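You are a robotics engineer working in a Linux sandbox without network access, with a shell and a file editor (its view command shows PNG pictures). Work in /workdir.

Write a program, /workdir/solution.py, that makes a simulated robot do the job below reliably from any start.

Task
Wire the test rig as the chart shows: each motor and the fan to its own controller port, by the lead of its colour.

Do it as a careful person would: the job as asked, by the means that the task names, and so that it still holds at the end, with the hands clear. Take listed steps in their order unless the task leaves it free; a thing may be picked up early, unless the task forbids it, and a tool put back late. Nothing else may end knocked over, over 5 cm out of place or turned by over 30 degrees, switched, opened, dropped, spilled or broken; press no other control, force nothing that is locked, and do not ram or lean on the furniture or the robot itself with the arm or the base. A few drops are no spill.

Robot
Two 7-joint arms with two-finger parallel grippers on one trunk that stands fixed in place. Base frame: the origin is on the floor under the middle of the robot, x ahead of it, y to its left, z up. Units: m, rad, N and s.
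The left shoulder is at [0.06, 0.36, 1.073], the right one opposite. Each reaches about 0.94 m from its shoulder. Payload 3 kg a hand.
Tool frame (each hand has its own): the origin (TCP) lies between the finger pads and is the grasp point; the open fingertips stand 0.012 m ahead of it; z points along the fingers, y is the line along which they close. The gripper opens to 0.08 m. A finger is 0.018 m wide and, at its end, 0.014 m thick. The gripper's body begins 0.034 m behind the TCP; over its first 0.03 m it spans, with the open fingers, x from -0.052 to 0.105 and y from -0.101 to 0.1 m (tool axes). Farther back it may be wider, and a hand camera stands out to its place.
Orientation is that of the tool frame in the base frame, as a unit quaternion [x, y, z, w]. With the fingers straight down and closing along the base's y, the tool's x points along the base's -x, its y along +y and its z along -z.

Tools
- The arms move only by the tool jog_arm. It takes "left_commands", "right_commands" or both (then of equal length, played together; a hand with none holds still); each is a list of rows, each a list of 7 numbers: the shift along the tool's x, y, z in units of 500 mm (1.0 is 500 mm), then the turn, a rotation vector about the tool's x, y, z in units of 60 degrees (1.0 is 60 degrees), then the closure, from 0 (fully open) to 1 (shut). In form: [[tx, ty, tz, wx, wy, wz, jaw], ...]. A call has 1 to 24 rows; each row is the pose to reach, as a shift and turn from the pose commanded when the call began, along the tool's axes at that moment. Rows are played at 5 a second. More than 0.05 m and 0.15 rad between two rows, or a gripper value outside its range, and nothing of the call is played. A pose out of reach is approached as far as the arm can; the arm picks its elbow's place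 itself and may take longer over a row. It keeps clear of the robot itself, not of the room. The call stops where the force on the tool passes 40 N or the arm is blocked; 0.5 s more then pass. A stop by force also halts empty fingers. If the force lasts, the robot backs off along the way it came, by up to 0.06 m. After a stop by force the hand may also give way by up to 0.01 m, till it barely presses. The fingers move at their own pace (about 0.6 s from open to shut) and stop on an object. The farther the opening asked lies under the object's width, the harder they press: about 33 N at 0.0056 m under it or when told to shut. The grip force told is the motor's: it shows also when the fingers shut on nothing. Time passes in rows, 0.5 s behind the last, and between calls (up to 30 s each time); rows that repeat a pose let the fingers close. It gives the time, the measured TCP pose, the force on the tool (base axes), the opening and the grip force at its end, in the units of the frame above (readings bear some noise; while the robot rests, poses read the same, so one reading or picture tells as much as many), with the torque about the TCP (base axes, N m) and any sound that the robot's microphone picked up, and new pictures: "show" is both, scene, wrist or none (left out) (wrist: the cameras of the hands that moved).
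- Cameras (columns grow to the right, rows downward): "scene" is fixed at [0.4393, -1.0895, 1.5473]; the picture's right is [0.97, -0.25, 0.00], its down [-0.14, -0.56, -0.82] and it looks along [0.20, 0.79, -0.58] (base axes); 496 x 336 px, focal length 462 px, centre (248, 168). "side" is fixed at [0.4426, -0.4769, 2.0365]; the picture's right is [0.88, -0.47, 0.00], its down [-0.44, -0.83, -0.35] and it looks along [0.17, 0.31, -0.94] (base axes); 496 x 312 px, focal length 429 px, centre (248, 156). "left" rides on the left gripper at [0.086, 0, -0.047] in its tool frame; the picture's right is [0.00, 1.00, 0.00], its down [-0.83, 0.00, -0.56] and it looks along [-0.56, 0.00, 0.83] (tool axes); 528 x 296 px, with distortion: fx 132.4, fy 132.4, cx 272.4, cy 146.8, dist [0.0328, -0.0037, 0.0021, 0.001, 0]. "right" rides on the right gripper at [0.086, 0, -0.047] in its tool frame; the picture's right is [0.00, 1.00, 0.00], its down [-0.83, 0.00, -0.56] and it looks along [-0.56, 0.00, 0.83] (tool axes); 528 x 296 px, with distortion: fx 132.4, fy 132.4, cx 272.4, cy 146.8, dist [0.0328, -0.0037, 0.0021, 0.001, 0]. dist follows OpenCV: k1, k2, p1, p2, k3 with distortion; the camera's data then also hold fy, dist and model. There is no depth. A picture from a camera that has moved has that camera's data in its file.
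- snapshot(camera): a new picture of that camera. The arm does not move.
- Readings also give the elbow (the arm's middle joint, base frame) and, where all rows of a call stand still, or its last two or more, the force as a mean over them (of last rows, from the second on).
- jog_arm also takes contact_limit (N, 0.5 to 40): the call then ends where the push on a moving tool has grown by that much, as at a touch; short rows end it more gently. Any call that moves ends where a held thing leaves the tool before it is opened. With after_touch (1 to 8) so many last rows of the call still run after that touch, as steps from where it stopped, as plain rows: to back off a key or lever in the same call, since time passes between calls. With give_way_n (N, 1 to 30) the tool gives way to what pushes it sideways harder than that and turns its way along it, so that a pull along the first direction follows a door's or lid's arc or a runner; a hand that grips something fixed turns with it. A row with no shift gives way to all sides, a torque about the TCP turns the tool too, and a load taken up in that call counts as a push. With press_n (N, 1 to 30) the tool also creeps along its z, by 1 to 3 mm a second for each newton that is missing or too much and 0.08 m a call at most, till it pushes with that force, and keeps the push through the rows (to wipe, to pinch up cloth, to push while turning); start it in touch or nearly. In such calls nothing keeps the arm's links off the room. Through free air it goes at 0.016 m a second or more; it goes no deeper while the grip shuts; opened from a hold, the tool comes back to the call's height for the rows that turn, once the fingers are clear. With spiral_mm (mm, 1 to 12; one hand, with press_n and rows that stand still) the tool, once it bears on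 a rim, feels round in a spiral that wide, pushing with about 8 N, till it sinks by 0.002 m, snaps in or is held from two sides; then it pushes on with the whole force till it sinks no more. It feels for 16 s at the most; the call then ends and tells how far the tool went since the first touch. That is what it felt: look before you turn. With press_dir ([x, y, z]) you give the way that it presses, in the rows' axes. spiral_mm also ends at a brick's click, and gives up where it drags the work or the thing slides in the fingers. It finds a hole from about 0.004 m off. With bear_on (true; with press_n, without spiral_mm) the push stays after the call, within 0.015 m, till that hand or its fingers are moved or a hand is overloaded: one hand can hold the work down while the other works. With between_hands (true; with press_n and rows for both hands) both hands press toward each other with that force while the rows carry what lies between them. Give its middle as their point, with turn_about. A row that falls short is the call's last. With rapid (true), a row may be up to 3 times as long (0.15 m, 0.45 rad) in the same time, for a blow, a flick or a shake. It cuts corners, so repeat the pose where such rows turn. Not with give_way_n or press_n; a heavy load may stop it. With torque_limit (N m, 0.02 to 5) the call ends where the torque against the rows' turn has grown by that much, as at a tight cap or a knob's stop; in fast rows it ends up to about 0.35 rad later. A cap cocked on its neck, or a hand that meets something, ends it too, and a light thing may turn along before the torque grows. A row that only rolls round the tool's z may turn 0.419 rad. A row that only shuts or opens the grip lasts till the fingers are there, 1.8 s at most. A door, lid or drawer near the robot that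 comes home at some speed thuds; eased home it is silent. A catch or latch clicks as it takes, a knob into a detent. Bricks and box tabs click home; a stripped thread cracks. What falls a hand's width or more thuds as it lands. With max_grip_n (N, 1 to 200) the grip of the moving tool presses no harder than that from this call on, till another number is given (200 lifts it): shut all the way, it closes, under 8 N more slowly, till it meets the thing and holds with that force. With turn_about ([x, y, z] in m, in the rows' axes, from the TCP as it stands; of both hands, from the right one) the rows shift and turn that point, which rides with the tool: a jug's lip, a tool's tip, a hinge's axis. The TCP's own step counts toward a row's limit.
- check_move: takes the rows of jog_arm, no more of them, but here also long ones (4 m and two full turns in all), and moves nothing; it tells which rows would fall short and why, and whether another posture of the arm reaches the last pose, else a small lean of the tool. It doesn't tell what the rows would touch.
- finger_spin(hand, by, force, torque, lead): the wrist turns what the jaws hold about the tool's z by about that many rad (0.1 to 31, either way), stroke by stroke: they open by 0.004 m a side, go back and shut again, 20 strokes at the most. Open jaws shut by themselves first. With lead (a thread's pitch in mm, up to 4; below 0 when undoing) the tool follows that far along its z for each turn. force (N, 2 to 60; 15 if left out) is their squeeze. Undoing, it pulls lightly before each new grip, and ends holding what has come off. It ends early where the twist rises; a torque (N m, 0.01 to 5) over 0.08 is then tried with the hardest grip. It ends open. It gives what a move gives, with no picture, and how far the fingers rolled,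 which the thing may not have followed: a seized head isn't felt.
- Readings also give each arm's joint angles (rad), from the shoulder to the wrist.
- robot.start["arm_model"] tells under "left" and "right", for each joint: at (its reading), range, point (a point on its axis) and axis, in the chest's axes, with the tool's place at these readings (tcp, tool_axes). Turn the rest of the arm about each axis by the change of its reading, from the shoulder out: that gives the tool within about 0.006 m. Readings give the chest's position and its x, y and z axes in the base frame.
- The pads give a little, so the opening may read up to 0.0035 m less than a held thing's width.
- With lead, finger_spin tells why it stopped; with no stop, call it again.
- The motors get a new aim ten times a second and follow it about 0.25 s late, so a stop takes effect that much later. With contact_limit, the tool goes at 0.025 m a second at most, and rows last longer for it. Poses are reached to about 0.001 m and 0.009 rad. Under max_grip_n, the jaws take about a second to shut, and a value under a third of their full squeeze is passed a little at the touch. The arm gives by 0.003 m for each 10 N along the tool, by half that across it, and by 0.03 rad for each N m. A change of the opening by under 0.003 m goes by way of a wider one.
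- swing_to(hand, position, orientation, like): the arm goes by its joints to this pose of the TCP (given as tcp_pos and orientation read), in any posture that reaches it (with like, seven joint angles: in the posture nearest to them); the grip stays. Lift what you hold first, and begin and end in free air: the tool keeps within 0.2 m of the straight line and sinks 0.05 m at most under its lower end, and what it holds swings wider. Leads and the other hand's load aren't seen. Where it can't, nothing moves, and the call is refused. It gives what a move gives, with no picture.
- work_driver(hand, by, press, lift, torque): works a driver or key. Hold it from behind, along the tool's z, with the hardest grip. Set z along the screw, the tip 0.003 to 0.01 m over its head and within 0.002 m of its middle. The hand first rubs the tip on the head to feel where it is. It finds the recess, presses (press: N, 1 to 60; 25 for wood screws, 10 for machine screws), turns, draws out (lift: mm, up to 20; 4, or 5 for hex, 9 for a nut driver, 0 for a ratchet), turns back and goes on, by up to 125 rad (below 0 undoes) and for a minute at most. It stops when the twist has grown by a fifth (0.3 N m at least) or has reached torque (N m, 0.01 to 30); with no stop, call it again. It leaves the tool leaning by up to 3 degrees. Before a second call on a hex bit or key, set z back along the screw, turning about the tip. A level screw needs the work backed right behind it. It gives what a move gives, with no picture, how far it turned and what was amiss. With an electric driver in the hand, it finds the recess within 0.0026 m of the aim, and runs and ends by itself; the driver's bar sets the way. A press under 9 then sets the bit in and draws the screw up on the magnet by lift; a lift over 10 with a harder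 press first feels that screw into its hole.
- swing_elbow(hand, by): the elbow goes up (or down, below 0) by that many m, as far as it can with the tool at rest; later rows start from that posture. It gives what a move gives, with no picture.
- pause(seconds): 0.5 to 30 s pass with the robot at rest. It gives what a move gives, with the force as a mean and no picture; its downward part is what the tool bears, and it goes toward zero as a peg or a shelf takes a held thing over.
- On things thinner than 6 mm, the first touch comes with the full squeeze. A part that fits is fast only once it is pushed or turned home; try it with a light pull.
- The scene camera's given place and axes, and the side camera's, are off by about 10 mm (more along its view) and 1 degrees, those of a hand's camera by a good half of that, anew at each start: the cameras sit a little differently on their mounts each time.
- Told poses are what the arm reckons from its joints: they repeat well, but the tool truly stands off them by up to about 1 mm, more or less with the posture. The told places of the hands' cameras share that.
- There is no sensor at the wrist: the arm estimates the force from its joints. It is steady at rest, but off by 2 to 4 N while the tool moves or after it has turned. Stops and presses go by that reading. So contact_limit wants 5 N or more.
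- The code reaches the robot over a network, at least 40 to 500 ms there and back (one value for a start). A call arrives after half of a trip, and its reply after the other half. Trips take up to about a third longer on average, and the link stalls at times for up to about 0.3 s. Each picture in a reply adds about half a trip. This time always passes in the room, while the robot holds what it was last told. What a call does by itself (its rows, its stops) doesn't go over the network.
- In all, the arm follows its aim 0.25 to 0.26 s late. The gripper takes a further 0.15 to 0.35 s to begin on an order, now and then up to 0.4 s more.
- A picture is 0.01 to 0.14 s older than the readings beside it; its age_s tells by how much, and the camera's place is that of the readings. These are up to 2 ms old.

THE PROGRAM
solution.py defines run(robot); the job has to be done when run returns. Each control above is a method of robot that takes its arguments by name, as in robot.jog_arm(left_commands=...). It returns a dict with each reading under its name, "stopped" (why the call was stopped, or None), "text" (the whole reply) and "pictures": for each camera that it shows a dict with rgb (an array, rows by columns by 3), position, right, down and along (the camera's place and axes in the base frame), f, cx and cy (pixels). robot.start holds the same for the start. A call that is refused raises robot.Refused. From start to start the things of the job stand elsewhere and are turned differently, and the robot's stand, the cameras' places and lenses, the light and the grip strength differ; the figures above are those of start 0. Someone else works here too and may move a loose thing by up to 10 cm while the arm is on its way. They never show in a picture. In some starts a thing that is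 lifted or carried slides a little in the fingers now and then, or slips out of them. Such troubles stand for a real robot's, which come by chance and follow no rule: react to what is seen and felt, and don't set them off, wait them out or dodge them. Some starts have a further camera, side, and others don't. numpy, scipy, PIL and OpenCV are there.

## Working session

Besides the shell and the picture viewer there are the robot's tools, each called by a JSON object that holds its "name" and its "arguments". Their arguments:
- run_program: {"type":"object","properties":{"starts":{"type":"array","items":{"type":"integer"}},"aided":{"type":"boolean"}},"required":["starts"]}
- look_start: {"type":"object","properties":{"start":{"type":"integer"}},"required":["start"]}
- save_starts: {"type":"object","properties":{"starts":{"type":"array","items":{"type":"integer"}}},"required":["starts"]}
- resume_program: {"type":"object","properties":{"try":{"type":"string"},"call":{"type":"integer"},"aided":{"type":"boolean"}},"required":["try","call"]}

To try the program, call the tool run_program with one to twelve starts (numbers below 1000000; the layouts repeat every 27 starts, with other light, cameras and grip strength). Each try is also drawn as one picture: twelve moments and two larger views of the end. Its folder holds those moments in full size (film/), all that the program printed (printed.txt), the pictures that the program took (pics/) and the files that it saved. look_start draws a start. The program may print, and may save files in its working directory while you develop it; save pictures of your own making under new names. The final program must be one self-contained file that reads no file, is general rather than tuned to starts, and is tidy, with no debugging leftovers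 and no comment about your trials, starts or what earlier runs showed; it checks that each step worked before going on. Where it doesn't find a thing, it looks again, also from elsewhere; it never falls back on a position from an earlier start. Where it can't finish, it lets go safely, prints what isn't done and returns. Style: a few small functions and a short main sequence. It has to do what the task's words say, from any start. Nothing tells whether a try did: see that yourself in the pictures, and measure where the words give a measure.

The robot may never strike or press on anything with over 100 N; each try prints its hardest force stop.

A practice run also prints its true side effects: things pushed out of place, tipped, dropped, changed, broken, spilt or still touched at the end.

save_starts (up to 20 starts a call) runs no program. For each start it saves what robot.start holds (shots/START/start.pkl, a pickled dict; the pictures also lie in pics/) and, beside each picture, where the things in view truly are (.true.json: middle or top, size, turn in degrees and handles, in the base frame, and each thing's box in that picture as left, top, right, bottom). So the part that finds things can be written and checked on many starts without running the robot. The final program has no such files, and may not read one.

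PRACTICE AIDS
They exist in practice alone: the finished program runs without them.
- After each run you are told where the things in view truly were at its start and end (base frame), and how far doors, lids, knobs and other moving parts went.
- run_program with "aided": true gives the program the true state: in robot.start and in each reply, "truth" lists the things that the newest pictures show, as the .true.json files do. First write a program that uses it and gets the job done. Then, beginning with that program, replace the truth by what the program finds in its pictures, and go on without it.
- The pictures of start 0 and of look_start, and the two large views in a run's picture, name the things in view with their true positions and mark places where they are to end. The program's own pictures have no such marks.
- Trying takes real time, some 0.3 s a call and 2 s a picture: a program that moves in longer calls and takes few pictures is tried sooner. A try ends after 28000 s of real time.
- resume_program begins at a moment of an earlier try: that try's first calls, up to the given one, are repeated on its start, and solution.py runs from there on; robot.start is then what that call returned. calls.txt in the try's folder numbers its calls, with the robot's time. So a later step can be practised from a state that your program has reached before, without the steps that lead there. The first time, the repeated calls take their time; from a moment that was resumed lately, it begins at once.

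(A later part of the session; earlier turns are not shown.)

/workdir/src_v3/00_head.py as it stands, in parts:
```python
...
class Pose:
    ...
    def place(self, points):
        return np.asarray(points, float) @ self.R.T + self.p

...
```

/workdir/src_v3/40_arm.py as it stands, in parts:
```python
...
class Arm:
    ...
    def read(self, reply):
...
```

```bash
cd /workdir && cat src/30_plug.py src/40_arm.py src/50_survey.py
```

```text
# ---------------------------------------------------------------- plugs

def block(back, front, back_section, front_section):
    """The six faces (corners anticlockwise from outside) of a block that runs along x."""
    corners = np.array([[x, y * width / 2, z * height / 2]
                        for x, (width, height) in ((back, back_section), (front, front_section))
                        for y in (-1, 1) for z in (-1, 1)])
    return corners[[[0, 1, 3, 2], [4, 6, 7, 5], [0, 4, 5, 1], [2, 3, 7, 6], [0, 2, 6, 4], [1, 5, 7, 3]]]


def lattice(xs, ys, zs):
    return np.stack(np.meshgrid(xs, ys, zs, indexing="ij"), -1).reshape(-1, 3)


# A plug's frame: the middle of its coloured body, x towards the metal tip, y across its width.
BODY = block(-0.0125, 0.0125, (PLUG_WIDTH, PLUG_HEIGHT), (PLUG_WIDTH, PLUG_HEIGHT))
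TIP = block(0.0125, PLUG_NOSE, (0.012, 0.0055), (0.012, 0.0055))
BOOT = block(-PLUG_NOSE, -0.0125, (0.005, 0.003), (0.008, 0.005))
FACES = np.concatenate([BODY, TIP, BOOT])


class Patch:
    """The part of a view around a plug, to be compared with drawings of that plug."""

    def __init__(self, view, hidden, plug, blur):
        self.view, self.blur = view, blur
        outline = view.project(plug.place(FACES)).reshape(-1, 2)
        low, high = (outline.min(0) - 8).astype(int), (outline.max(0) + 9).astype(int)
        grid = np.dstack(np.meshgrid(*map(np.arange, low, high))).astype(np.float32)
        self.shape, self.pixels = grid.shape[:2], grid.reshape(-1, 2).T
        rgb = cv2.remap(view.rgb, grid, None, cv2.INTER_NEAREST)
        self.visible = cv2.remap(np.float32(1 - hidden), grid, None, cv2.INTER_NEAREST)[..., None]
        rgb = (rgb - 0.5 * rgb.mean(2, keepdims=True)) * self.visible
        cover = self.cover(plug)
        self.core = cover[:, :12].sum(1) > 0.02
        outside = (cover.sum(1) < 0.02).reshape(*self.shape, 1) * self.visible
        spread = sum(weight * cv2.GaussianBlur(np.dstack([rgb * outside, outside]), (0, 0), sigma)
                     for weight, sigma in ((1, 1.2), (1e-3, 5)))
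        self.ground = (spread[..., :3] / (spread[..., 3:] + 1e-9)).reshape(-1, 3)[self.core]
        self.share = cv2.GaussianBlur(self.visible, (0, 0), blur).reshape(-1, 1)[self.core]
        self.seen = cv2.GaussianBlur(rgb, (0, 0), blur).reshape(-1, 3)[self.core]

    def cover(self, plug):
        """How much of each pixel each face of the plug covers."""
        corners = self.view.project(plug.place(FACES))
        edges = np.roll(corners, -1, 1) - corners
        facing = edges[:, 0, 0] * edges[:, 1, 1] < edges[:, 0, 1] * edges[:, 1, 0]
        inward = edges[facing][..., ::-1] * [1, -1] / np.linalg.norm(edges[facing], axis=2, keepdims=True)
        inside = np.clip(inward @ self.pixels - (inward * corners[facing]).sum(2, keepdims=True), -0.5, 0.5)
        cover = np.zeros((len(FACES), self.pixels.shape[1]), np.float32)
        cover[facing] = np.maximum(inside[:, :2] + inside[:, 2:], 0).prod(1)
        body, tip, boot = cover[:6], cover[6:12], cover[12:]
        for part, in_front in ((tip, facing[1]), (boot, facing[0])):
            near, far = (part, body) if in_front else (body, part)
            far *= np.clip((1 - near.sum(0)) / (far.sum(0) + 1e-6), 0, 1)
        image = cv2.GaussianBlur(cover.T.reshape(*self.shape, -1), (0, 0), 0.55) * self.visible
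        return cv2.GaussianBlur(image, (0, 0), self.blur).reshape(-1, len(FACES))

    def misfit(self, plug):
        """The picture less a drawing of the plug in the colours that suit it best."""
        cover = self.cover(plug)[self.core].astype(float)
        rest = self.seen - (self.share - cover.sum(1, keepdims=True)) * self.ground
        alike = np.kron(np.eye(3), np.eye(6) - 0.99 / 6)
        colours = np.linalg.solve(cover.T @ cover + 0.3 * alike, cover.T @ rest)
        return rest - cover @ colours


def fit_plug(views, colour, guess, spread):
    """The plug's pose that best explains the views, held near the expected one, and its misfit."""
    plug, hidden = guess, [view.others(colour) for view in views]
    for blur in (1.6, 1.6, 1.2, 1.2, 0.8, 0.8, 0.6, 0.6, 0.6):
        rows, errors = [np.diag(1 / spread)], [guess.step_to(plug) / spread]
        misfits = []
        for view, mask in zip(views, hidden):
            patch = Patch(view, mask, plug, blur)
            misfit = patch.misfit(plug)
            size = np.linalg.norm(misfit, axis=1, keepdims=True)
            weight = 1 / (PIXEL_NOISE * np.sqrt(1 + (size / 0.05) ** 2))
            probes = np.diag([0.0003] * 3 + [0.02] * 3)
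            slope = np.array([((patch.misfit(plug.nudged(probe)) - misfit) * weight).ravel() / probe.sum()
                              for probe in probes]).T
            rows.append(slope)
            errors.append((misfit * weight).ravel())
            misfits.append(np.sqrt((size ** 2).sum() / (((patch.seen - patch.share * patch.ground) ** 2).sum() + 1e-6)))
        step = -np.linalg.lstsq(np.concatenate(rows), np.concatenate(errors), rcond=None)[0]
        plug = plug.nudged(1.3 * step / max(1, abs(step / ([0.004] * 3 + [0.15] * 3)).max()))
    return plug, max(misfits)


def plug_candidates(view, colour, height):
    """Places at this height where the picture shows a patch of the colour thicker than a cord."""
    cell = 0.0015
    xs, ys = np.arange(0.42, 0.9, cell), view.camera.p[1] + np.arange(-0.5, 0.5, cell)
    grid = lattice(xs, ys, [height]).reshape(len(xs), len(ys), 3)
    bulk = cv2.GaussianBlur(view.sample(view.lead(colour), grid), (0, 0), 5)
    peaks = (bulk == cv2.dilate(bulk, np.ones((13, 13)))) & (bulk > 0.45) & (bulk < 0.995)
    return [place for place in grid[peaks] if view.sees(place + [[-0.016, 0, 0], [0.016, 0, 0.003]]).all()]


def rough_plug(view, colour, place):
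    """The flat-lying pose near a place that has colour on the body, a bright tip and a dark boot."""
    tint = cv2.GaussianBlur(view.lead(colour), (0, 0), 0.6)
    hidden = view.others(colour)
    bright, light = np.where(hidden, 0.45, view.rgb.min(2)), np.where(hidden, 0.35, view.rgb.max(2))
    probes = [(tint, 1.0, lattice([-0.0105, -0.005, 0, 0.005, 0.0105], [-0.006, 0, 0.006], [0, 0.005])),
              (tint, -1.0, lattice([-0.01, -0.005, 0, 0.005, 0.01], [-0.012, 0.012], [0.002])),
              (bright, 1.5, lattice([0.0165, 0.019], [-0.004, 0, 0.004], [0.003])),
              (light, -0.7, lattice([-0.016, -0.019], [-0.001, 0.001], [0.002]))]
    shifts = place + lattice(*[np.arange(-0.0045, 0.005, 0.0015)] * 2, [0])
    turns = np.array([turn(yaw * UP) for yaw in np.arange(0, 2 * np.pi, 0.13)])
    score = 0
    for image, weight, points in probes:
        grid = (points @ turns.transpose(0, 2, 1))[:, None] + shifts[None, :, None]
        score = score + weight * view.sample(image, grid.reshape(-1, len(points), 3)).mean(1)
    best_turn, best_shift = divmod(score.argmax(), len(shifts))
    return Pose(shifts[best_shift], turns[best_turn]), score.max()


# ---------------------------------------------------------------- the arms

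def hand_pose(p, yaw=0.0, tilt=TILT, roll=0.0):
    """Fingers down and camera in front, leant back by tilt so that the fingers point ahead."""
    return Pose(p, turn(yaw * UP) @ turn([roll, 0, 0]) @ turn([0, -tilt, 0]) @ np.diag([1.0, -1, -1]))


def way_points(start, goal, step=0.04, angle=0.13):
    change = start.step_to(goal)
    count = int(max(np.linalg.norm(change[:3]) / step, np.linalg.norm(change[3:]) / angle)) + 1
    return [start.nudged(change * (k + 1) / count) for k in range(count)]


class Linkage:
    """An arm's kinematics, to tell beforehand whether it can follow a path."""

    def __init__(self, model, chest):
        self.zero = np.array(model["at"])
        self.low, self.high = np.array(model["range"]).T + [[0.04], [-0.04]]
        self.points = chest.place(model["point"])
        self.axes = np.array(model["axis"]) @ chest.R.T
        self.tool = chest @ Pose(model["tcp"], np.array(model["tool_axes"]).T)

    def forward(self, joints):
        link, points, axes = Pose(), [], []
        for point, axis, angle in zip(self.points, self.axes, joints - self.zero):
            points.append(link.place(point))
            axes.append(link.R @ axis)
            R = turn(axis * angle)
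            link = link @ Pose(point - R @ point, R)
        tool = link @ self.tool
        return tool, np.c_[np.cross(axes, tool.p - np.array(points)), axes].T

    def advance(self, joints, pose, easing):
        """The least change of the joints towards a pose; a joint at its limit stays there."""
        tool, jacobian = self.forward(joints)
        error = (tool.step_to(pose).reshape(2, 3) @ tool.R.T).ravel()
        wish, free = -easing * joints[4] * np.eye(7)[4], np.ones(7, bool)
        while True:
            movable = jacobian * free
            change = wish + movable.T @ np.linalg.solve(movable @ movable.T + 2e-5 * np.eye(6),
                                                        error - jacobian @ wish)
            allowed = np.clip(change, self.low - joints, self.high - joints)
            barred = abs(allowed - change) > 1e-9
            if not barred.any():
                return joints + change, error
            wish, free = np.where(barred, allowed, wish), free & ~barred

    def follow(self, joints, *goals, easing=0.0):
        """Joint angles after straight moves through the goals, or None if the arm falls short.

        With easing the elbow also swings so as to untwist the forearm."""
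        joints = np.array(joints)
        for goal in goals:
            for pose in way_points(self.forward(joints)[0], goal) + [goal] * (10 if easing else 3):
                joints, error = self.advance(joints, pose, easing)
            if abs(error[:3]).max() > 0.001 or abs(error[3:]).max() > 0.01 or abs(joints[4]) > 1.45:
                return None
        return joints


class Arm:
    """One arm with its gripper, its camera and what that camera knows of the rig."""

    def __init__(self, robot, name):
        start = robot.start
        self.robot, self.name = robot, name
        self.side = 1 if name == "left" else -1
        chest = Pose(start["chest position"], np.array(start["chest axes"]).T)
        self.linkage = Linkage(start["arm_model"][name], chest)
        self.mount, self.rig, self.posture = np.zeros(6), None, None
        self.pops = 0
        self.read(start)
        self.opening = self.width

    def read(self, reply):
        self.reply = reply
        self.pose = Pose(reply[self.name + "_tcp_pos"],
                         Rotation.from_quat(reply[self.name + "_orientation"]).as_matrix())
        self.joints = np.array(reply[self.name + "_joint angles"])
        self.force = np.array(reply[self.name + "_ft_force"])  # DBG
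        self.width = reply[self.name + "_gripper_width"]
        self.heard = "".join(line for line in reply["text"].splitlines() if line.startswith("heard"))
        self.pops += self.heard.count("pop")

    def play(self, poses, **options):
        """Run the tool through the poses; False if the robot stopped it on the way."""
        closure = float(np.clip(1 - self.opening / 0.08, 0, 1))
        units = [0.5] * 3 + [np.pi / 3] * 3
        rows = [[*(self.pose.step_to(pose) / units).tolist(), closure] for pose in poses]
        self.read(self.robot.jog_arm(**{self.name + "_commands": rows}, **options))
        return not self.reply["stopped"]

    def move(self, *goals, step=0.04, dwell=0, **options):
        poses = []
        for start, goal in zip((self.pose,) + goals, goals):
            poses += way_points(start, goal, step)
        poses += poses[-1:] * dwell
        return all(self.play(poses[k:k + 24], **options) for k in range(0, len(poses), 24))

    def shift(self, by, **options):
        return self.move(self.pose.shifted(by), **options)

    def grip(self, opening):
        self.opening = opening
        self.play([self.pose] * 4)

    def swing(self, pose, like):
        """Go to a pose in a posture like the given one, or else straight there."""
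        like = self.joints if like is None else like
        try:
            self.read(self.robot.swing_to(hand=self.name, position=pose.p.tolist(), like=like.tolist(),
                                          orientation=Rotation.from_matrix(pose.R).as_quat().tolist()))
        except self.robot.Refused:
            note('   REFUSED')
            self.move(pose)

    def look(self):
        return View(self.robot.snapshot(camera=self.name)["pictures"][self.name], self.mount)


# ---------------------------------------------------------------- survey

# Distance from the rig, share of the way from its end to its middle, height over the sockets, yaw, tilt.
SURVEY_STOPS = [(0.125, -0.1, 0.035, -0.3, 0.6), (0.115, 0.05, 0.02, 0, 0.55), (0.11, 0.33, 0.02, 0, 0.5),
                (0.115, 0.67, 0.02, 0, 0.6), (0.12, 1.0, 0.02, 0, 0.7), (0.10, 0.7, 0.03, 0.7, 0.5),
                (0.085, 0.3, 0.07, 0.4, 0.25)]


def park_pose(arm):
    return hand_pose([0.58, 0.50 * arm.side, 1.02], 0.2 * arm.side, 0.2)


def watch_pose(arm, x=0.63, y=0.17, tilt=0.35):
    return hand_pose([x, y * arm.side, 0.89], tilt=tilt)


def turn_camera_forward(arm):
    half_turn = [arm.pose.nudged([0, 0, 0, 0, 0, arm.side * np.pi * k / 9]) for k in range(1, 10)]
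    arm.play(half_turn)
    arm.swing(park_pose(arm), arm.linkage.follow(arm.joints, park_pose(arm), easing=0.3))
    arm.posture = arm.linkage.follow(arm.joints, watch_pose(arm), easing=0.3)


def sweep(arm, views, retreat):
    """Find the rig from above, then take pictures of this arm's half of it from close by."""
    try:
        for y in (0.08, 0.26):
            arm.move(watch_pose(arm, 0.62 - 3 * retreat, y, 0.5), dwell=1)
            views.append(arm.look())
        rig = rough_rig(views[1:])
        end = rig.along[0 if arm.side > 0 else -1]
        middle = rig.frame.local([rig.frame.p[0], -0.04 * arm.side, 0])[1]
        for back, share, rise, yaw, tilt in SURVEY_STOPS:
            place = [-back - retreat, end + share * (middle - end), rise]
            arm.move(rig.frame @ hand_pose(place, yaw * arm.side, tilt), dwell=1)
            views.append(arm.look())
    finally:
        arm.move(arm.pose.shifted(0.08 * UP), park_pose(arm))


def survey(robot, arms):
    """Let each arm measure the sockets and its own camera, until two sockets of each colour are known."""
    views = {arm: [View(robot.start["pictures"][arm.name])] for arm in arms}
    for arm in arms:
        turn_camera_forward(arm)
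    for retreat in (0, 0.015, -0.01):
        try:
            for arm in arms:
                sweep(arm, views[arm], retreat)
                arm.mount, arm.rig = calibrate(views[arm])
                note(arm.name, 'mount', arm.mount * 1000, 'rig', arm.rig.frame.p, arm.rig.frame.yaw, DBG['sight'], arm.rig.along + arm.rig.frame.p[1])
        except Trouble:
            continue
        left, right = (arm.rig for arm in arms)
        arms[0].rig, arms[1].rig = left.joined(right), right.joined(left)
        if arms[0].rig.colours == arms[1].rig.colours and sorted(arms[0].rig.colours) == sorted(2 * list(HUES)):
            return
    raise Trouble("not all the sockets were found")
```

```bash
cd /workdir && cat src/60_find.py src/70_plan.py
```

```text
# ---------------------------------------------------------------- finding the leads

FLAT = np.array([0.01, 0.01, 0.0003, 0.01, 0.01, 0.5])      # leeway of a plug that lies on the bench
PROPPED = np.array([0.01, 0.01, 0.005, 0.15, 0.3, 0.5])     # and of one that may rest on a cord


def loose_plugs(view, rig, filled, colour):
    """Score, distance and pose of each plug of the colour that the view shows on the bench."""
    for place in plug_candidates(view, colour, rig.rest_z):
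        if not rig.hits(np.linspace(place, view.camera.p, 80), filled & rig.pair(colour)).any():
            pose, score = rough_plug(view, colour, place)
            yield score, np.linalg.norm(place - view.camera.p), pose


def best_plugs(sightings, count, least_score):
    poses = []
    for score, _, pose in sorted(sightings, key=lambda sighting: sighting[1] - sighting[0]):
        if score > least_score and all(np.linalg.norm(pose.p - other.p) > 0.02 for other in poses):
            poses.append(pose)
    return poses[:count]


def filled_sockets(views, rig):
    """The sockets that show a plug of their colour."""
    top = lattice([-0.004, 0, 0.004], [-0.004, 0, 0.004], [0.005])
    return {number for number, (colour, seat) in enumerate(zip(rig.colours, rig.seats)) for view in views
            if abs(view.camera.p[1] - seat.p[1]) < 0.3 and view.shows([colour], seat.place(top)).mean() > 0.7}


def crossing(lines):
    """The point nearest to some lines, each given by two points."""
    rays = [(end - start) / np.linalg.norm(end - start) for start, end in lines]
    across = [1.0001 * np.eye(3) - np.outer(ray, ray) for ray in rays]
    return np.linalg.solve(sum(across), sum(a @ end for a, (_, end) in zip(across, lines)))


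def measure_plug(views, rig, filled, colour, expected):
    """The exact pose of the plug that close views show near the expected place."""
    sightings, lines = [], []
    for view in views:
        near = [(score, 20 * np.linalg.norm(pose.p - expected), pose)
                for score, _, pose in loose_plugs(view, rig, filled, colour)
                if np.linalg.norm(pose.p - expected) < 0.045]
        sightings += near
        lines += [(view.camera.p, pose.p) for pose in best_plugs(near, 1, 1.0)]
    if not lines:
        raise Trouble(f"the {colour} plug is no longer there")
    flat, = best_plugs(sightings, 1, 1.0)
    raised = Pose(crossing(lines), flat.R)
    plug, misfit = fit_plug(views, colour, raised if 0.003 < raised.p[2] - rig.rest_z < 0.05 else flat, PROPPED)
    note('   free fit', show(plug), misfit, raised.p, plug.R[2, 1])
    pitch = -np.arcsin(plug.R[2, 0])
    if abs(pitch) < 0.1 and plug.p[2] < rig.rest_z + 0.0025:
        (plug, misfit), pitch = fit_plug(views, colour, flat, FLAT), 0
    height = max(plug.p[2], rig.rest_z + 0.0125 * abs(pitch))
    plug = Pose([*plug.p[:2], height], turn(plug.yaw * UP) @ turn([0, pitch, 0]))
    note('   fit', show(plug), misfit, 'cover', covering(views[-1], colour, plug), 'err', err(colour, plug))
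    if misfit > 0.7 or any(np.linalg.norm(seat.p - plug.p) < 0.008 for seat in rig.seats):
        raise Trouble(f"what was seen is no loose {colour} plug")
    return plug


def close_views(arm, plug):
    """Three views of a plug and the cord behind it, the last one from straight above."""
    views = []
    for back, aside in ((0.10, 0.055), (0.10, -0.05), (0.058, 0)):
        arm.move(hand_pose(plug.place([-0.012, 0, 0]) + [-back, aside * arm.side, 0.062]), dwell=1)
        views.append(arm.look())
    return views


def covering(view, colour, plug):
    """The share of the plug's top that other leads cover."""
    top = lattice(np.arange(-0.012, 0.02, 0.001), np.arange(-0.006, 0.0061, 0.001), [0.008])
    return view.shows(set(HUES) - {colour}, plug.place(top)).mean()


def trace_cord(views, rig, colour, plug):
    """Point and heading of the cord at every five millimetres behind a plug."""
    lengths = 0.005 * np.arange(0.5, 11)
    shapes = lattice(np.arange(-0.4, 0.41, 0.05), np.arange(-30, 31, 2), np.arange(-21, 13, 3))
    kink, bend, curl = shapes.T[..., None]
    headings, slopes = plug.yaw + kink + bend * lengths, curl * lengths - np.arcsin(plug.R[2, 0])
    steps = np.stack([-np.cos(headings) * np.cos(slopes), -np.sin(headings) * np.cos(slopes), np.sin(slopes)], -1)
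    arcs = plug.place([-PLUG_NOSE, 0, 0]) + 0.005 * np.cumsum(steps, 1)
    arcs[..., 2] = np.maximum(arcs[..., 2], rig.rest_z - 0.0045)
    best = sum(view.sample(cv2.GaussianBlur(view.lead(colour), (0, 0), 1.5), arcs) for view in views).sum(1).argmax()
    return arcs[best], headings[best]


def other_leads(views, rig, colour, plug):
    """Points on the other leads around a plug, one for each square of 2 mm that they cover."""
    span, heights = np.arange(-0.12, 0.12, 0.002), rig.rest_z + np.arange(-0.016, 0.06, 0.003)
    columns = lattice(plug.p[0] + span, plug.p[1] + span, heights).reshape(-1, len(heights), 3)
    seen = np.array([[view.sample(view.masks[name], columns) for view in views] for name in HUES])
    taken = np.all(seen.any(0) | [~view.sees(columns) for view in views], axis=0)
    solid = (seen[[name != colour for name in HUES]].sum(1) >= 2) & taken
    points = np.einsum("lch,chk->lck", solid, columns)[solid.any(2)]
    points /= solid.sum(2, keepdims=True)[solid.any(2)]
    return points[points[:, 2] > rig.rest_z - 0.01]


# ---------------------------------------------------------------- planning

FINGERTIPS = lattice([-0.009, 0.009], [-0.022, 0.022], [0.012])
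HAND = np.concatenate([lattice([-0.009, 0, 0.009], np.linspace(-0.025, 0.025, 7), [0.012, 0.004, -0.004, -0.012]),
                       lattice([-0.021, 0, 0.021], np.linspace(-0.102, 0.102, 21), [-0.034, -0.05]),
                       lattice([-0.052], [-0.03, 0, 0.03], [-0.05]),
                       lattice([0.072, 0.108], [-0.022, 0.022], [-0.04])])
STANCES = [(0, TILT, 0), (0, 0, 0), (np.pi, 0, 0), (0, TILT, -0.2), (0, TILT, 0.2)]    # yaw, tilt, roll
ENTRIES = [(0, 0), (-0.025, 0), (-0.045, 0), (0, 0.02), (0, -0.02), (0, 0.035), (0, -0.035),
           (-0.03, 0.025), (-0.03, -0.025)]


def grip_pose(clearance, yaw=0.0, tilt=TILT, roll=0.0):
    """The hand in the frame of a plug, with the fingertips that far over the bench."""
    hand = hand_pose([-0.0095 * np.sin(tilt), 0, 0], yaw, tilt, roll)
    return hand.shifted((clearance - PLUG_HEIGHT / 2 - hand.place(FINGERTIPS)[:, 2].min()) * UP)


# The hold that puts a plug in; its fingertips pass over a cord that lies beside the plug.
HOLD = grip_pose(0.0045)


class Grip:
    """A way to take a plug, by its body or by the cord that far behind its middle.

    Fingers that are set askew turn the plug into line as they shut. Where other cords hang over the
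    place, the fingers come down at an entry beside it and go in and out low."""

    def __init__(self, plug, place, behind, stance, skew, entry):
        self.by_cord = behind > 0
        self.can_plug_in = not self.by_cord and stance == STANCES[0]
        hold = grip_pose(0.0015 if self.by_cord or stance[2] else 0.0045, *stance)
        self.hand = place @ Pose(R=turn(skew * UP)) @ hold
        self.hold = hold.shifted([-behind, 0, 0])
        self.opening = (0.013 if self.by_cord else 0.022) + 0.02 * abs(skew)
        self.entry = turn((place.yaw + skew) * UP) @ [*entry, 0]
        self.skim = 0.011 if entry[1] else 0.003
        self.way_in = [self.hand.shifted(self.skim * UP + by) for by in (self.entry, 0)]
        self.load = np.linspace(place.p, plug.place([PLUG_NOSE - 0.004, 0, 0]), 8)
        self.effort = (5 * behind + abs(skew) + 6 * np.hypot(*entry)
                       + 0.1 * stance[0] + 0.5 * (TILT - stance[1]) + 3 * abs(stance[2]))

    def clutter(self, others):
        """How much the other leads, given as points, are in the way of the fingers and of what they lift."""
        tips = self.hand.place(FINGERTIPS)
        sole = Pose([*tips.mean(0)[:2], tips[:, 2].min()], turn(self.hand.yaw * UP))
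        size = np.array([0.013, self.opening / 2 + 0.016])
        at_grip, at_entry = (np.clip((size - abs(sole.local(others - by)[:, :2])).min(1) / 0.005, 0, 1)
                             for by in (0, self.entry))
        gaps = np.linalg.norm(((others - self.entry)[:, None] - self.load)[..., :2], axis=2).min(1)
        rise = others[:, 2] - sole.p[2]
        pinched = np.interp(rise, [-0.002, 0.002, self.skim + 0.002, self.skim + 0.005], [0.1, 1, 1, 0.1])
        return (0.04 * at_grip @ pinched + 0.03 * at_entry @ (rise > self.skim - 0.002)
                + 0.05 * np.sum((gaps < 0.009) & (others[:, 2] > self.load[:, 2].mean())))


def grips_on(views, rig, colour, plug):
    """Cost and grip for each sensible way to take the plug that the views show."""
    points, headings = trace_cord(views, rig, colour, plug)
    others = other_leads(views, rig, colour, plug)
    DBG['others'] = others  # DBG
    places = [(plug, 0)]
    for k in (1, 3, 5, 8):
        place = Pose([*points[k, :2], max(rig.rest_z, points[k, 2] - 0.004)], turn(headings[k] * UP))
        places.append((place, PLUG_NOSE + 0.005 * (k + 1)))
    for (place, behind), stance, skew in product(places, STANCES, (0, -0.2, 0.2, -0.4, 0.4)):
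        grips = [Grip(plug, place, behind, stance, skew * (1.8 if behind else 1), entry) for entry in ENTRIES]
        costs = [grip.effort + grip.clutter(others) for grip in grips]
        yield from ((cost, grip) for cost, grip in zip(costs, grips) if cost <= costs[0])


def can_visit(arm, filled, *hands):
    """Whether the arm can come down to each of these poses in turn without touching the rig."""
    if any(arm.rig.hits(hand.place(HAND), filled, 0.003).any() for hand in hands):
        return False
    path = [pose for hand in hands for pose in (hand.shifted(LIFT), hand, hand.shifted(LIFT))]
    return arm.linkage.follow(arm.joints, *path) is not None


def cord_between(first, second):
    """Points along the cord of a lead whose plugs have these poses, and the length that it lacks."""
    t = np.linspace(0, 1, 40)[:, None]
    weights = np.hstack([(1 - t) ** 3, 3 * t * (1 - t) ** 2, 3 * t * t * (1 - t), t ** 3])
    curves = [weights @ np.r_[first.place([[-PLUG_NOSE, 0, 0], [-reach, 0, 0]]),
                              second.place([[-reach, 0, 0], [-PLUG_NOSE, 0, 0]])]
              for reach in np.arange(0.08, 0.3, 0.01)]
    spare = CORD_LENGTH - np.linalg.norm(np.diff(curves, axis=1), axis=2).sum(1)
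    return curves[abs(spare).argmin()], max(0, -spare[0])


class Errand:
    """A loose plug, its socket, the pose of the lead's other plug and the side of it that this one is for."""

    def __init__(self, colour, plug, socket, partner, side):
        self.colour, self.plug, self.socket, self.partner, self.side = colour, plug, socket, partner, side


def errands_for(rig, filled, colour, plugs):
    """Pair the loose plugs of a lead with its empty sockets, left with left."""
    pair = rig.pair(colour)
    leftward = sum((plug.R[:, 1] for plug in plugs), rig.frame.R[:, 1])
    plugs = sorted(plugs, key=lambda plug: -plug.p @ leftward)
    ends = plugs + [rig.seats[number] for number in pair & filled]
    return [Errand(colour, plug, socket, partner, 1 if socket == min(pair) else -1)
            for plug, socket, partner in zip(plugs, sorted(pair - filled), ends[::-1])]


def is_blocked(rig, errand, errands):
    """Whether another loose plug lies so near the socket that it could not be taken afterwards."""
    seat = rig.seats[errand.socket]
    return any(np.linalg.norm(seat.local(other.plug.p)[:2] / [0.06, 0.04]) < 1
               for other in errands if other is not errand)


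def resting_places(rig, errand, views, used):
    """Spots for the plug, the best first: free of cords, beside the lead's other plug and not yet used."""
    room = lattice(np.arange(-0.045, 0.03, 0.003), np.arange(-0.024, 0.025, 0.003), [0.004])
    beside = rig.frame.local(errand.partner.p)[1] + 0.11 * errand.side
    wanted = np.clip(rig.along[errand.socket], beside - 0.03, beside + 0.03)
    spots = []
    for back, aside in product(np.arange(0, 0.09, 0.015), np.arange(-0.15, 0.151, 0.015)):
        spot = Pose([*rig.frame.place([-0.08 - back, wanted + aside, 0])[:2], rig.rest_z + 0.002], rig.frame.R)
        points = spot.place(room)
        clutter = np.mean([view.shows(set(HUES) - {errand.colour}, points) for view in views])
        crowding = max(0, 0.07 - np.linalg.norm(spot.p - errand.partner.p))
        way = np.hypot(back, aside) + 0.3 * np.linalg.norm(spot.p - errand.plug.p)
        way += 0.04 * sum(np.linalg.norm(spot.p - other.p) < 0.025 for other in used)
        spots.append((0.6 * clutter + 3 * (cord_between(spot, errand.partner)[1] + crowding) + way, spot))
    return [spot for _, spot in sorted(spots, key=lambda pair: pair[0])]
```

```bash
cd /workdir && cat src/80_hand.py src/90_job.py dbg.py
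```

```text
# ---------------------------------------------------------------- handling a plug

def holds(arm, width):
    """Whether the fingers are shut on something of this width; their pads give by a millimetre."""
    return abs(arm.width + 0.001 - width) < 0.0011


def lower(arm, *way):
    """Come straight down to a pose and go on through further ones, gently; False if something is in the way."""
    arm.move(way[0].shifted(0.02 * UP), step=0.015, dwell=1)
    arm.move(*way, step=0.004, dwell=1, contact_limit=8)
    return np.linalg.norm(arm.pose.p - way[-1].p) < 0.0035


def take(arm, grip):
    arm.opening = grip.opening
    arm.move(arm.pose.shifted(0.01 * UP), grip.hand.shifted(grip.entry + LIFT))
    down = lower(arm, *grip.way_in, grip.hand)
    note('   down', (arm.pose.p - grip.hand.p) * 1e3, arm.force)
    if not down:
        raise Trouble("something is in the fingers' way")
    arm.grip(0)
    note('   width', arm.width, arm.reply[arm.name + '_gripper_force'])
    caught = 0.0012 < arm.width < 0.0045 if grip.by_cord else holds(arm, PLUG_WIDTH) or holds(arm, PLUG_HEIGHT)
    if not caught:
        raise Trouble("the fingers did not shut on the lead alone")


def carry(arm, *goals):
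    width = arm.width
    if not arm.move(*goals, step=0.02) or arm.width < max(width / 3, 0.0006):
        raise Trouble("the plug was lost or held back on the way")


def way_out(arm, grip):
    """The poses that take a gripped plug out by the entry, up and back clear of the rig."""
    raised = grip.hand.shifted(grip.entry + LIFT)
    depth = arm.rig.frame.local(raised.p)[0]
    low = grip.way_in[::-1] if grip.entry.any() else []
    return low + [raised, raised.shifted(-max(0, depth + 0.045) * arm.rig.frame.R[:, 0])]


def let_go(arm):
    arm.grip(min(arm.width + 0.009, 0.08))
    arm.shift(LIFT, step=0.02)


def lay_down(arm, hand):
    carry(arm, hand.shifted(LIFT))
    lower(arm, hand)
    let_go(arm)


def let_go_safely(arm):
    """Set down whatever the fingers hold, right where they are."""
    if arm.opening == 0 and arm.width > 0.001:
        drop = arm.pose.p[2] - arm.rig.rest_z - HOLD.p[2]
        arm.shift(-max(0, drop - 0.002) * UP, step=0.004, contact_limit=6)
    let_go(arm)


def tip_over(arm, way):
    """Roll a plug that stands on its narrow side between the fingers onto a broad one."""
    arm.grip(0.03)
    raised = arm.pose.shifted(0.008 * UP)
    arm.move(raised, raised.nudged([0, 0.028 * way, 0, 0, 0, 0]), step=0.005, contact_limit=8)
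    arm.shift(LIFT, step=0.02)


def sits_well(arm, colour):
    """Whether a plug of this colour lies between the fingers, with no other cord across it."""
    view = arm.look()
    plug = arm.pose @ HOLD.inverse()
    top = view.shows([colour], plug.place(lattice(np.linspace(-0.009, 0.009, 10), [-0.004, 0, 0.004], [0.0065])))
    note('   in hand', np.zeros(6), top.mean(), 'true', -err(colour, plug), 'cover', covering(view, colour, plug), arm.width)
    return holds(arm, PLUG_WIDTH) and top.mean() > 0.25 and covering(view, colour, plug) < 0.1


def has_latched(arm):
    """Try the held plug with a pull too light to undo its latch."""
    before, pull = arm.pose.p, -0.0025 * arm.rig.frame.R[:, 0]
    arm.shift(pull, dwell=2)
    followed = np.linalg.norm(arm.pose.p - before)
    note('   tug', followed * 1e3, arm.force)
    arm.shift(-pull)
    return followed < 0.001


def push_home(arm):
    """Feel the plug into the socket ahead of it; True if it clicks and stays."""
    t0 = arm.reply['time_s']  # DBG
    for force in (20, 27):
        start = arm.pose.p
        arm.play([arm.pose] * 3, press_n=force, spiral_mm=5, press_dir=(arm.rig.frame.R[:, 0] @ arm.pose.R).tolist())
        note('   pushed', arm.reply['time_s'] - t0, min((arm.pose.p - (seat @ HOLD).p for seat in arm.rig.seats), key=np.linalg.norm) * 1e3, arm.force)
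        if "snap" in arm.heard:
            return has_latched(arm)
        if np.linalg.norm(arm.pose.p - start) < 0.007:
            break
    return False


def plug_in(arm, errand, grip):
    """Take the held plug to its socket; False if it is still in the hand afterwards."""
    hand, ahead = arm.rig.seats[errand.socket] @ HOLD, arm.rig.frame.R[:, 0]
    over = hand.shifted(0.024 * UP - 0.028 * ahead)
    carry(arm, *way_out(arm, grip), over)
    if not sits_well(arm, errand.colour):
        return False
    arm.move(hand.shifted(0.002 * UP - 0.018 * ahead), hand.shifted(-0.012 * ahead), step=0.005, contact_limit=9)
    if arm.width > PLUG_WIDTH / 2 and arm.pose.p[2] < hand.p[2] + 0.003 and push_home(arm):
        let_go(arm)
        return True
    carry(arm, arm.pose.shifted(-0.014 * ahead), over)
    return False


def reseat(arm, socket):
    """Try a plug that is in its socket, and push it home if it gives; True if it is latched then."""
    seat = arm.rig.seats[socket].nudged([-0.002, 0, 0, 0, 0, 0])
    take(arm, Grip(seat, seat, 0, STANCES[0], 0, ENTRIES[0]))
    latched = has_latched(arm) or push_home(arm)
    if not latched:
        carry(arm, arm.pose.shifted(-0.06 * seat.R[:, 0]))
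        raise Trouble("the plug does not latch")
    let_go(arm)


# ---------------------------------------------------------------- the job

# Places (x, y outwards) to look from, one after the other, and the least score of a plug seen by then.
LOOKOUTS = [(0.63, 0.17, 1.2), (0.56, 0.20, 1.2), (0.66, 0.13, 1.2), (0.62, 0.36, 1.2), (0.59, 0.13, 0.95)]
MOST_STEPS = 36


class Job:
    """What is known of the wiring so far, and the choice of the next thing to do."""

    def __init__(self, arms):
        self.arms, self.rig = arms, arms[0].rig
        self.filled, self.latched = set(), set()
        self.views, self.errands = [], []
        self.tries, self.bad_hands, self.laid_ready = [], [], None
        self.used_spots = {socket: [] for socket in range(len(self.rig.seats))}

    def look_over(self):
        """Find the filled sockets and the loose plugs, from further places while one is missing."""
        self.views, sightings = [], {colour: [] for colour in HUES}
        for x, y, least_score in LOOKOUTS:
            for arm in self.arms:
                arm.move(watch_pose(arm, x, y))
                self.views.append(arm.look())
            self.filled = filled_sockets(self.views, self.rig) & set(self.tries)
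            self.errands = []
            for colour in HUES:
                for view in self.views[-2:]:
                    sightings[colour] += loose_plugs(view, self.rig, self.filled | self.latched, colour)
                plugs = best_plugs(sightings[colour], len(self.rig.pair(colour) - self.filled), least_score)
                self.errands += errands_for(self.rig, self.filled, colour, plugs)
            note('LOOK filled', sorted(self.filled), [(e.colour[0], e.socket, show(e.plug, 1)) for e in self.errands]); audit(self.errands)
            if len(self.errands) + len(self.filled) == len(self.rig.seats):
                break
            note('   MISSING', set(range(10)) - self.filled - {e.socket for e in self.errands})
        self.latched = self.still_latched()

    def still_latched(self):
        """A pop that no emptied socket accounts for leaves every latch in doubt."""
        pops = sum(arm.pops for arm in self.arms)
        for arm in self.arms:
            arm.pops = 0
        return self.latched & self.filled if pops <= len(self.latched - self.filled) else set()

    def view_of(self, errand):
        return min(self.views, key=lambda view: np.linalg.norm(view.camera.p - errand.plug.p))

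    def cost(self, errand):
        """Plugs near the rig go first, unless they are covered or their cord would come to cover others."""
        cord, lack = cord_between(self.rig.seats[errand.socket], errand.partner)
        gaps = np.array([np.linalg.norm((cord - other.plug.p)[:, :2], axis=1).min()
                         for other in self.errands if other.colour != errand.colour])
        return (10 * (lack - self.rig.frame.local(errand.plug.p)[0])
                + 5 * covering(self.view_of(errand), errand.colour, errand.plug)
                + 1.5 * np.exp(-(gaps / 0.03) ** 2).sum()
                + 5 * is_blocked(self.rig, errand, self.errands)
                - 0.5 * len(self.rig.pair(errand.colour) & self.filled)
                - 1.0 * (errand.socket == self.laid_ready)
                + 0.25 * self.tries.count(errand.socket) ** 2)

    def find_spot(self, arm, errand, grip):
        """A spot on the bench where the arm can lay the plug down with this grip, or None."""
        spots = resting_places(arm.rig, errand, self.views, self.used_spots[errand.socket])
        for spot, share in product(spots[:1] + spots[5:60:10], (0.2, 0.5)):
            spot = spot.nudged([0, 0, 0, 0, 0, share * errand.plug.yaw])
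            if can_visit(arm, self.filled, grip.hand, spot @ grip.hold):
                return spot
        return None

    def plan(self, arm, errand, views):
        """A cost, a grip, and either None if the plug can go straight in or else a spot to lay it first."""
        free = not is_blocked(self.rig, errand, self.errands)
        seated = arm.rig.seats[errand.socket] @ HOLD
        options = []
        for cost, grip in grips_on(views, arm.rig, errand.colour, errand.plug):
            failures = sum(np.linalg.norm(grip.hand.p - hand.p) < 0.008 for hand in self.bad_hands)
            options.append((cost + failures + 0.7 * (free and not grip.can_plug_in), grip))
        reachable = ((cost, grip) for cost, grip in sorted(options, key=lambda option: option[0])
                     if can_visit(arm, self.filled, grip.way_in[0], grip.hand))
        for cost, grip in islice(reachable, 12):
            if free and grip.can_plug_in and can_visit(arm, self.filled, grip.hand, seated):
                return cost, grip, None
            spot = self.find_spot(arm, errand, grip)
            if spot is not None:
                return cost + 1, grip, spot
        return np.inf, None, None

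    def choose(self):
        for errand in sorted(self.errands, key=self.cost):
            middle = errand.plug.p[1] + self.rig.seats[errand.socket].p[1]
            costs = [self.plan(arm, errand, [self.view_of(errand)])[0] - 2 * arm.side * middle for arm in self.arms]
            if min(costs) < np.inf:
                return self.arms[np.argmin(costs)], errand
        raise Trouble("no loose plug is in sight and within reach")

    def attend(self, arm, errand):
        """Put the plug in, or else lay it down where that can be done next time."""
        views = close_views(arm, errand.plug)
        errand.plug = measure_plug(views, arm.rig, self.filled, errand.colour, errand.plug.p)
        c, grip, spot = self.plan(arm, errand, views)
        if grip is None:
            raise Trouble(f"the {errand.colour} plug cannot be gripped")
        note('   GRIP', 'c%.2f e%.2f k%.2f' % (c, grip.effort, grip.clutter(DBG['others'])), 'yaw%.0f' % np.degrees(grip.hand.yaw), 'cord%.0f' % (grip.hold.p[0] * 1e3) if grip.by_cord else '', 'entry%s' % (grip.entry[:2] * 1e3).round() if grip.entry.any() else '', 'STAGE ' + show(spot, 1) if spot else '')
        self.bad_hands.append(grip.hand)
        take(arm, grip)
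        self.bad_hands.pop()
        if holds(arm, PLUG_HEIGHT):
            note('   TIP OVER')
            tip_over(arm, (-1) ** self.tries.count(errand.socket))
        elif spot is not None:
            carry(arm, *way_out(arm, grip))
            self.lay_ready(arm, errand, grip, spot)
        elif plug_in(arm, errand, grip):
            self.latched.add(errand.socket)
            note('   OK')
        else:
            note('   NOT IN')
            self.lay_ready(arm, errand, grip, self.find_spot(arm, errand, grip) or errand.plug)

    def lay_ready(self, arm, errand, grip, spot):
        lay_down(arm, spot @ grip.hold)
        self.used_spots[errand.socket].append(spot)
        self.laid_ready = errand.socket

    @contextmanager
    def turn_of(self, arm, socket):
        """Clear the way for one arm's work on a socket, and bring it back empty-handed whatever happens."""
        note('STEP', arm.name, self.rig.colours[socket], socket, 't', arm.reply['time_s'], [(e.socket, round(float(self.cost(e)), 1)) for e in self.errands])
        self.tries.append(socket)
        self.laid_ready = None
        for other in set(self.arms) - {arm}:
            other.move(park_pose(other))
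        try:
            yield
        except Trouble as trouble:
            note('   TROUBLE', trouble)
            let_go_safely(arm)
        tell(self.rig.colours[socket])
        arm.move(arm.pose.shifted(0.035 * UP), watch_pose(arm))
        if abs(arm.joints - arm.posture).max() > 0.15:
            arm.swing(watch_pose(arm), arm.posture)

    def step(self):
        for socket in self.filled - self.latched:
            arm = max(self.arms, key=lambda arm: arm.side * self.rig.seats[socket].p[1])
            with self.turn_of(arm, socket):
                reseat(arm, socket)
                self.latched.add(socket)
                note('   RESEATED')
            return
        arm, errand = self.choose()
        with self.turn_of(arm, errand.socket):
            self.attend(arm, errand)

    def undone(self):
        return [colour for colour in HUES if self.rig.pair(colour) - self.latched]


@spied
def run(robot):
    arms = [Arm(robot, "left"), Arm(robot, "right")]
    undone = list(HUES)
    try:
        boot(robot, arms) or survey(robot, arms)
        job = Job(arms)
        keep(job)
        job.look_over()
        while undone := job.undone():
            if len(job.tries) >= MOST_STEPS:
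                raise Trouble("too many tries have failed")
            job.step()
            job.look_over()
        note('END', len(job.tries))
    except (Trouble, robot.Refused) as trouble:
        print(f"Not wired: {', '.join(undone)} ({trouble}).")
        note('GAVE UP', undone, trouble)
    for arm in arms:
        arm.move(park_pose(arm))
import pickle, time, traceback
import numpy as np
np.set_printoptions(precision=4,suppress=True,linewidth=250)
OUT=open('out.txt','w');LOG=[];DBG={}
def note(*a): print(f"[{len(LOG)-1}]",*a,file=OUT,flush=True)
class Spy:
    def __init__(s,r): s.r=r;s.start=r.start;s.Refused=r.Refused;LOG.append(dict(r.start,call='start',args={}))
    def __getattr__(s,n):
        def f(**k):
            d=getattr(s.r,n)(**k);LOG.append(dict(d,call=n,args=k))
            x=[l for l in d['text'].split('\n') if not l.startswith(('left_','right_','chest','time','taken','left joints','right joints','stops so'))]
            if x: note('   >>',' | '.join(x)[:420])
            return d
        return f
def tell(c): note('      true',c,[(t['centre'],t.get('yaw',0)+90,t.get('tilt')) for t in LOG[-1].get('truth',[]) if t['name']==c+' plug'])
def spied(main):
    def run(robot):
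        t=time.time()
        try: main(Spy(robot))
        except BaseException: note(traceback.format_exc()); raise
        finally: note('wall',time.time()-t,'cpu',time.process_time());pickle.dump(LOG,open('log.pkl','wb'));pickle.dump(DBG,open('dbg.pkl','wb'))
    return run
np.set_printoptions(precision=3,suppress=True,linewidth=250,legacy='1.25')
def u(x): return np.round(np.r_[x[:3]*1e3,np.degrees(x[3:])],1)
def show(P,short=0): return '%.3f %.3f %d'%(*P.p[:2],np.degrees(P.yaw)) if short else '(%.4f %.4f %.4f yaw %.1f up %.1f)'%(*P.p,np.degrees(P.yaw),np.degrees(P.R[2,0]))
def tpose(t): return Pose(t['centre'],turn(np.radians(t.get('yaw',0)+90)*UP)@turn([0,np.radians(90-t.get('tilt',90)),0]))
def truths(c,back=1): return [tpose(t) for d in LOG[-back:] for t in d.get('truth',[]) if t['name']==c+' plug']
def err(c,P,back=1):
    T=truths(c,back)
    return u(min(T,key=lambda T:np.linalg.norm(T.p-P.p)).step_to(P)) if T else np.zeros(6)
def audit(errands):
    for e in errands:
        x=err(e.colour,e.plug,3)
        if abs(x[:3]).max()>6 or abs(x[5])>15: note('   BADFIND',e.colour,show(e.plug,1),x)
def boot(robot,arms):
    if robot.start['time_s']<1: return False
    B=pickle.load(open('/workdir/boot.pkl','rb'));DBG['boot']=B
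    for a in arms:
        m,p,R,cols,along=B['cal'][a.name][:5];a.mount=m;a.rig=Rig(Pose(p,R),list(zip(cols,along)));a.posture=a.joints
    return True
def keep(job):
    DBG['cal']={a.name:(a.mount,a.rig.frame.p,a.rig.frame.R,a.rig.colours,a.rig.along) for a in job.arms}
    if 'boot' in DBG: job.latched=set(DBG['boot']['latched']);job.tries=list(DBG['boot']['tries'])
```

```bash
cd /workdir && python - <<'E'
import re
s=open('src/70_plan.py').read()
s=s.replace("self.skim = 0.011 if entry[1] else 0.003","self.skim = 0.012 * (1 + abs(place.R[2, 0])) if entry[1] else 0.003")
s=s.replace("max(rig.rest_z, points[k, 2] - 0.004)","max(rig.rest_z, points[k, 2] - 0.002)")
open('src/70_plan.py','w').write(s)
s=open('src/90_job.py').read()
s=s.replace("spots[5:60:10], (0.2, 0.5))","spots[5:60:10], (0.2, 0.5, 0.75))")
open('src/90_job.py','w').write(s)
E
./mk.sh; cat sm.py; cat lib.py; cat pv.py; cat t_under.py; ls
```

```text
import sys,re
def out(l):
    if not re.fullmatch(r'\[\d+\] \w \w+ \d: @\S+ \S+ \S+ w1[45]\.\d held\([^)]*\) push \d+s\([^)]*\) OK|',l):print(l)
for d in sys.argv[1:]:
    print('==',d);line=''
    for l in open(f'runs/{d}/out.txt'):
        m=re.match(r'\[(\d+)\]\s+(.*)',l)
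        if not m: line+='\n'+l.rstrip();continue
        n,t=m.groups();t=re.sub(r'\s+',' ',t)
        if t.startswith('STEP'):out(line);w=t.split();line=f'[{n}] {w[1][0].upper()} {w[2]} {w[3]}:'
        elif t.startswith('fit'):
            m=re.match(r'fit \((\S+) (\S+) (\S+) yaw (\S+) up (\S+)\) (\S+) cover (\S+) err (.*)',t);g=m.groups()
            line+=' @%.3f %.3f %.0f°'%(float(g[0]),float(g[1]),float(g[3]))
            if float(g[2])>.748 or abs(float(g[4]))>3:line+=f' z{g[2]} up{g[4]}'
            if float(g[5])>.25:line+=' mis%.2f'%float(g[5])
            if float(g[6])>.02:line+=' cov%.2f'%float(g[6])
            e=[float(x) for x in g[7].strip('[]').split()]
            if max(map(abs,e[:3]))>2.2 or max(map(abs,e[3:]))>5:line+=' ERR'+g[7]
        elif t.startswith('down'):
            z=float(re.findall(r'-?\d+\.?\d*',t)[2])
            if abs(z)>1.8:line+=' dz%.1f'%z
        elif t.startswith('width'):line+=' w%.1f'%(float(t.split()[1])*1e3)
        elif t.startswith('in hand'):
            v=[float(x) for x in re.findall(r'-?\d+\.?\d*(?:e-?\d+)?',t)]
            line+=' held(%.1f %.1f %.0f°)'%(v[7],v[9],v[11])+(' top%.2f'%v[6] if v[6]<.6 else '')
            if v[13]>.03:line+=' hcov%.2f'%v[13]
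        elif t.startswith('pushed'):
            v=[float(x) for x in re.findall(r'-?\d+\.?\d*',t)];line+=' push %.0fs(%.1f %.1f %.1f)'%tuple(v[:4])
        elif t.startswith('tug'):line+=' '+t[:9] if float(t.split()[1])>.4 else ''
        elif t.startswith('GRIP'):line+='' if re.match(r'GRIP c0.[02]0 e0.[02]0 k0.00 yaw-?\d+ *$',t) else t[4:]
        elif t.startswith('>>'):
            if 'snap' in t and 'sank' in t:continue
            line+=f' <{n}:'+t[3:].replace('; the commanded pose is now the measured one','').replace('stopped in row','row').replace('the force on the tool changed by as much as was asked; the commanded pose now lies on the row\'s line, as far along as the tool got','touch').replace(' (left hand)','').replace(' (right hand)','')[:150]+'>'
        elif t.startswith(('LOOK','free fit','true','left mount','right mount')):pass
        else:line+=' '+t[:140]
    print(line)
import pickle,time,sys,glob,numpy as np
from mont import mont
DBG={}
spied=lambda f:f
def note(*a): print(*a)
for f in sorted(glob.glob('src/*.py')):exec(open(f).read())
np.set_printoptions(precision=2,suppress=True,linewidth=220)
def tpose(t): return Pose(t['centre'],turn(np.radians(t.get('yaw',0)+90)*UP)@turn([0,np.radians(90-t.get('tilt',90)),0]))
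def u(x): return np.r_[x[:3]*1e3,np.degrees(x[3:])]

def show(P,short=0): return '(%.4f %.4f %.4f yaw %.1f up %.1f)'%(*P.p,np.degrees(P.yaw),np.degrees(P.R[2,0]))
def err(*a): return ''
def audit(*a): pass
class Mock:
    def __init__(s,L):s.start=L[0]
def load(run,n):
    L=pickle.load(open(f'runs/{run}/log.pkl','rb'));cal=pickle.load(open(f'runs/{run}/dbg.pkl','rb'))['cal']
    arms=[Arm(Mock(L),a) for a in ('left','right')]
    for a in arms:
        m,p,R,cols,along=cal[a.name][:5];a.mount=m;a.rig=Rig(Pose(p,R),list(zip(cols,along)))
        a.read(next(L[k] for k in range(n,0,-1) if L[k]['call']!='snapshot'))
    def view(k):
        (a,p),=L[k]['pictures'].items();return View(p,cal[a][0])
    return L,arms,view
def draw_plan(views,plug,grip,others,cord):
    s=2500;c=plug.p;px=lambda p:(int(250-(p[1]-c[1])*s),int(200-(p[0]-c[0])*s))
    g=lattice(c[0]+(200-np.arange(440))/s,c[1]+(250-np.arange(500))/s,[c[2]+.004]).reshape(440,500,3)
    im=(views[-1].sample(views[-1].rgb,g)[...,::-1]*255).astype(np.uint8)
    for p in others: k=int(np.clip((p[2]-.74)/.032,0,1)*255);cv2.circle(im,px(p),2,(k,k,k),-1)
    for p in cord: k=int(np.clip((p[2]-.74)/.032,0,1)*255);cv2.circle(im,px(p),3,(k,0,k),-1)
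    cv2.polylines(im,[np.array([px(p) for p in plug.place(BODY[5])])],1,(255,255,255))
    if grip:
      for h,k in ((grip.way_in[0],(255,255,0)),(grip.hand,(0,0,255))):
        for sg in (-1,1):cv2.polylines(im,[np.array([px(h.place([x,sg*(grip.opening/2+y),.012])) for x,y in ((-.009,0),(.009,0),(.009,.014),(-.009,.014))])],1,k)
    return im
import sys,pickle,cv2,numpy as np
from mont import mont
L=pickle.load(open(f'runs/{sys.argv[1]}/log.pkl','rb'));ims=[]
for a in sys.argv[2:]:
    r=[int(x) for x in a.split('-')]
    for n in range(r[0],r[-1]+1):
        for c,p in L[n]['pictures'].items():
            im=p['rgb'][...,::-1].copy();cv2.putText(im,f'{n}{c[0]}',(3,290),0,.5,(0,0,255),2);ims.append(im)
cv2.imwrite('v/a.png',mont(ims,3) if len(ims)>4 else mont(ims,2,1.5));print(len(ims))
exec(open('lib.py').read())
I=pickle.load(open('init.pkl','rb'));ims=[]
def passes_under(view,colour):
    own=view.masks[colour]&(1-np.max([cv2.erode(view.masks[c],np.ones((2,2))) for c in HUES if c!=colour],0))
    own=cv2.morphologyEx(view.masks[colour],cv2.MORPH_OPEN,np.ones((2,2)))
    own=view.masks[colour]&cv2.dilate(own,None)
    gaps=0
    for a in np.arange(0,np.pi,0.2):
        d=np.rint(7*np.array([np.cos(a),np.sin(a)])).astype(int)
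        k=cv2.line(np.zeros((15,15),np.uint8),7-d,7+d,1);k=k|k[::-1,::-1]
        gaps=gaps|cv2.morphologyEx(own,cv2.MORPH_CLOSE,k)
    return gaps&(1-cv2.dilate(own,None))
for s,o in sorted(I.items()):
    V=[View(p,o['cal'][a][0]) for a,p in o['pics']];txt=''
    for v in V:
        txt+=' |'
        for c in HUES:
            g=passes_under(v,c)
            for d in HUES:
                n=(g&v.masks[d]).sum()
                if n:txt+=f' {c[0]}<{d[0]}{n}'
    print(s,txt)
    g=lattice(.81-np.arange(200)/600,.42-np.arange(530)/600,[.746]).reshape(200,530,3)
    A=[(v.sample(v.rgb,g)[...,::-1]*255).astype(np.uint8) for v in V];im=np.hstack([A[0][:,:252],A[1][:,252:]]);cv2.putText(im,str(s),(3,60),0,.8,(0,0,0),2);ims.append(im)
cv2.imwrite('v/a.png',mont(ims,3))
X.pkl
__pycache__
a.txt
b.txt
ba0.py
ba1.py
base0.py
boot.pkl
cal.pkl
dbg.py
det0.pkl
det1.pkl
exp1.py
exp2.py
init.pkl
kin.py
lg.py
lib.py
mk.sh
mkboot.py
mkinit.py
mkset.py
mont.py
pics
pv.py
runs
set9.pkl
shots
sm.py
solution.py
src
src_v2
src_v3
start0
surv.pkl
t_blue.py
t_crop.py
t_det.py
t_det2.py
t_h.py
t_kin.py
t_lay.py
t_len.py
t_plan.py
t_plug0.py
t_plug1.py
t_reach.py
t_rig.py
t_rig2.py
t_s.py
t_under.py
t_wb.py
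v
```

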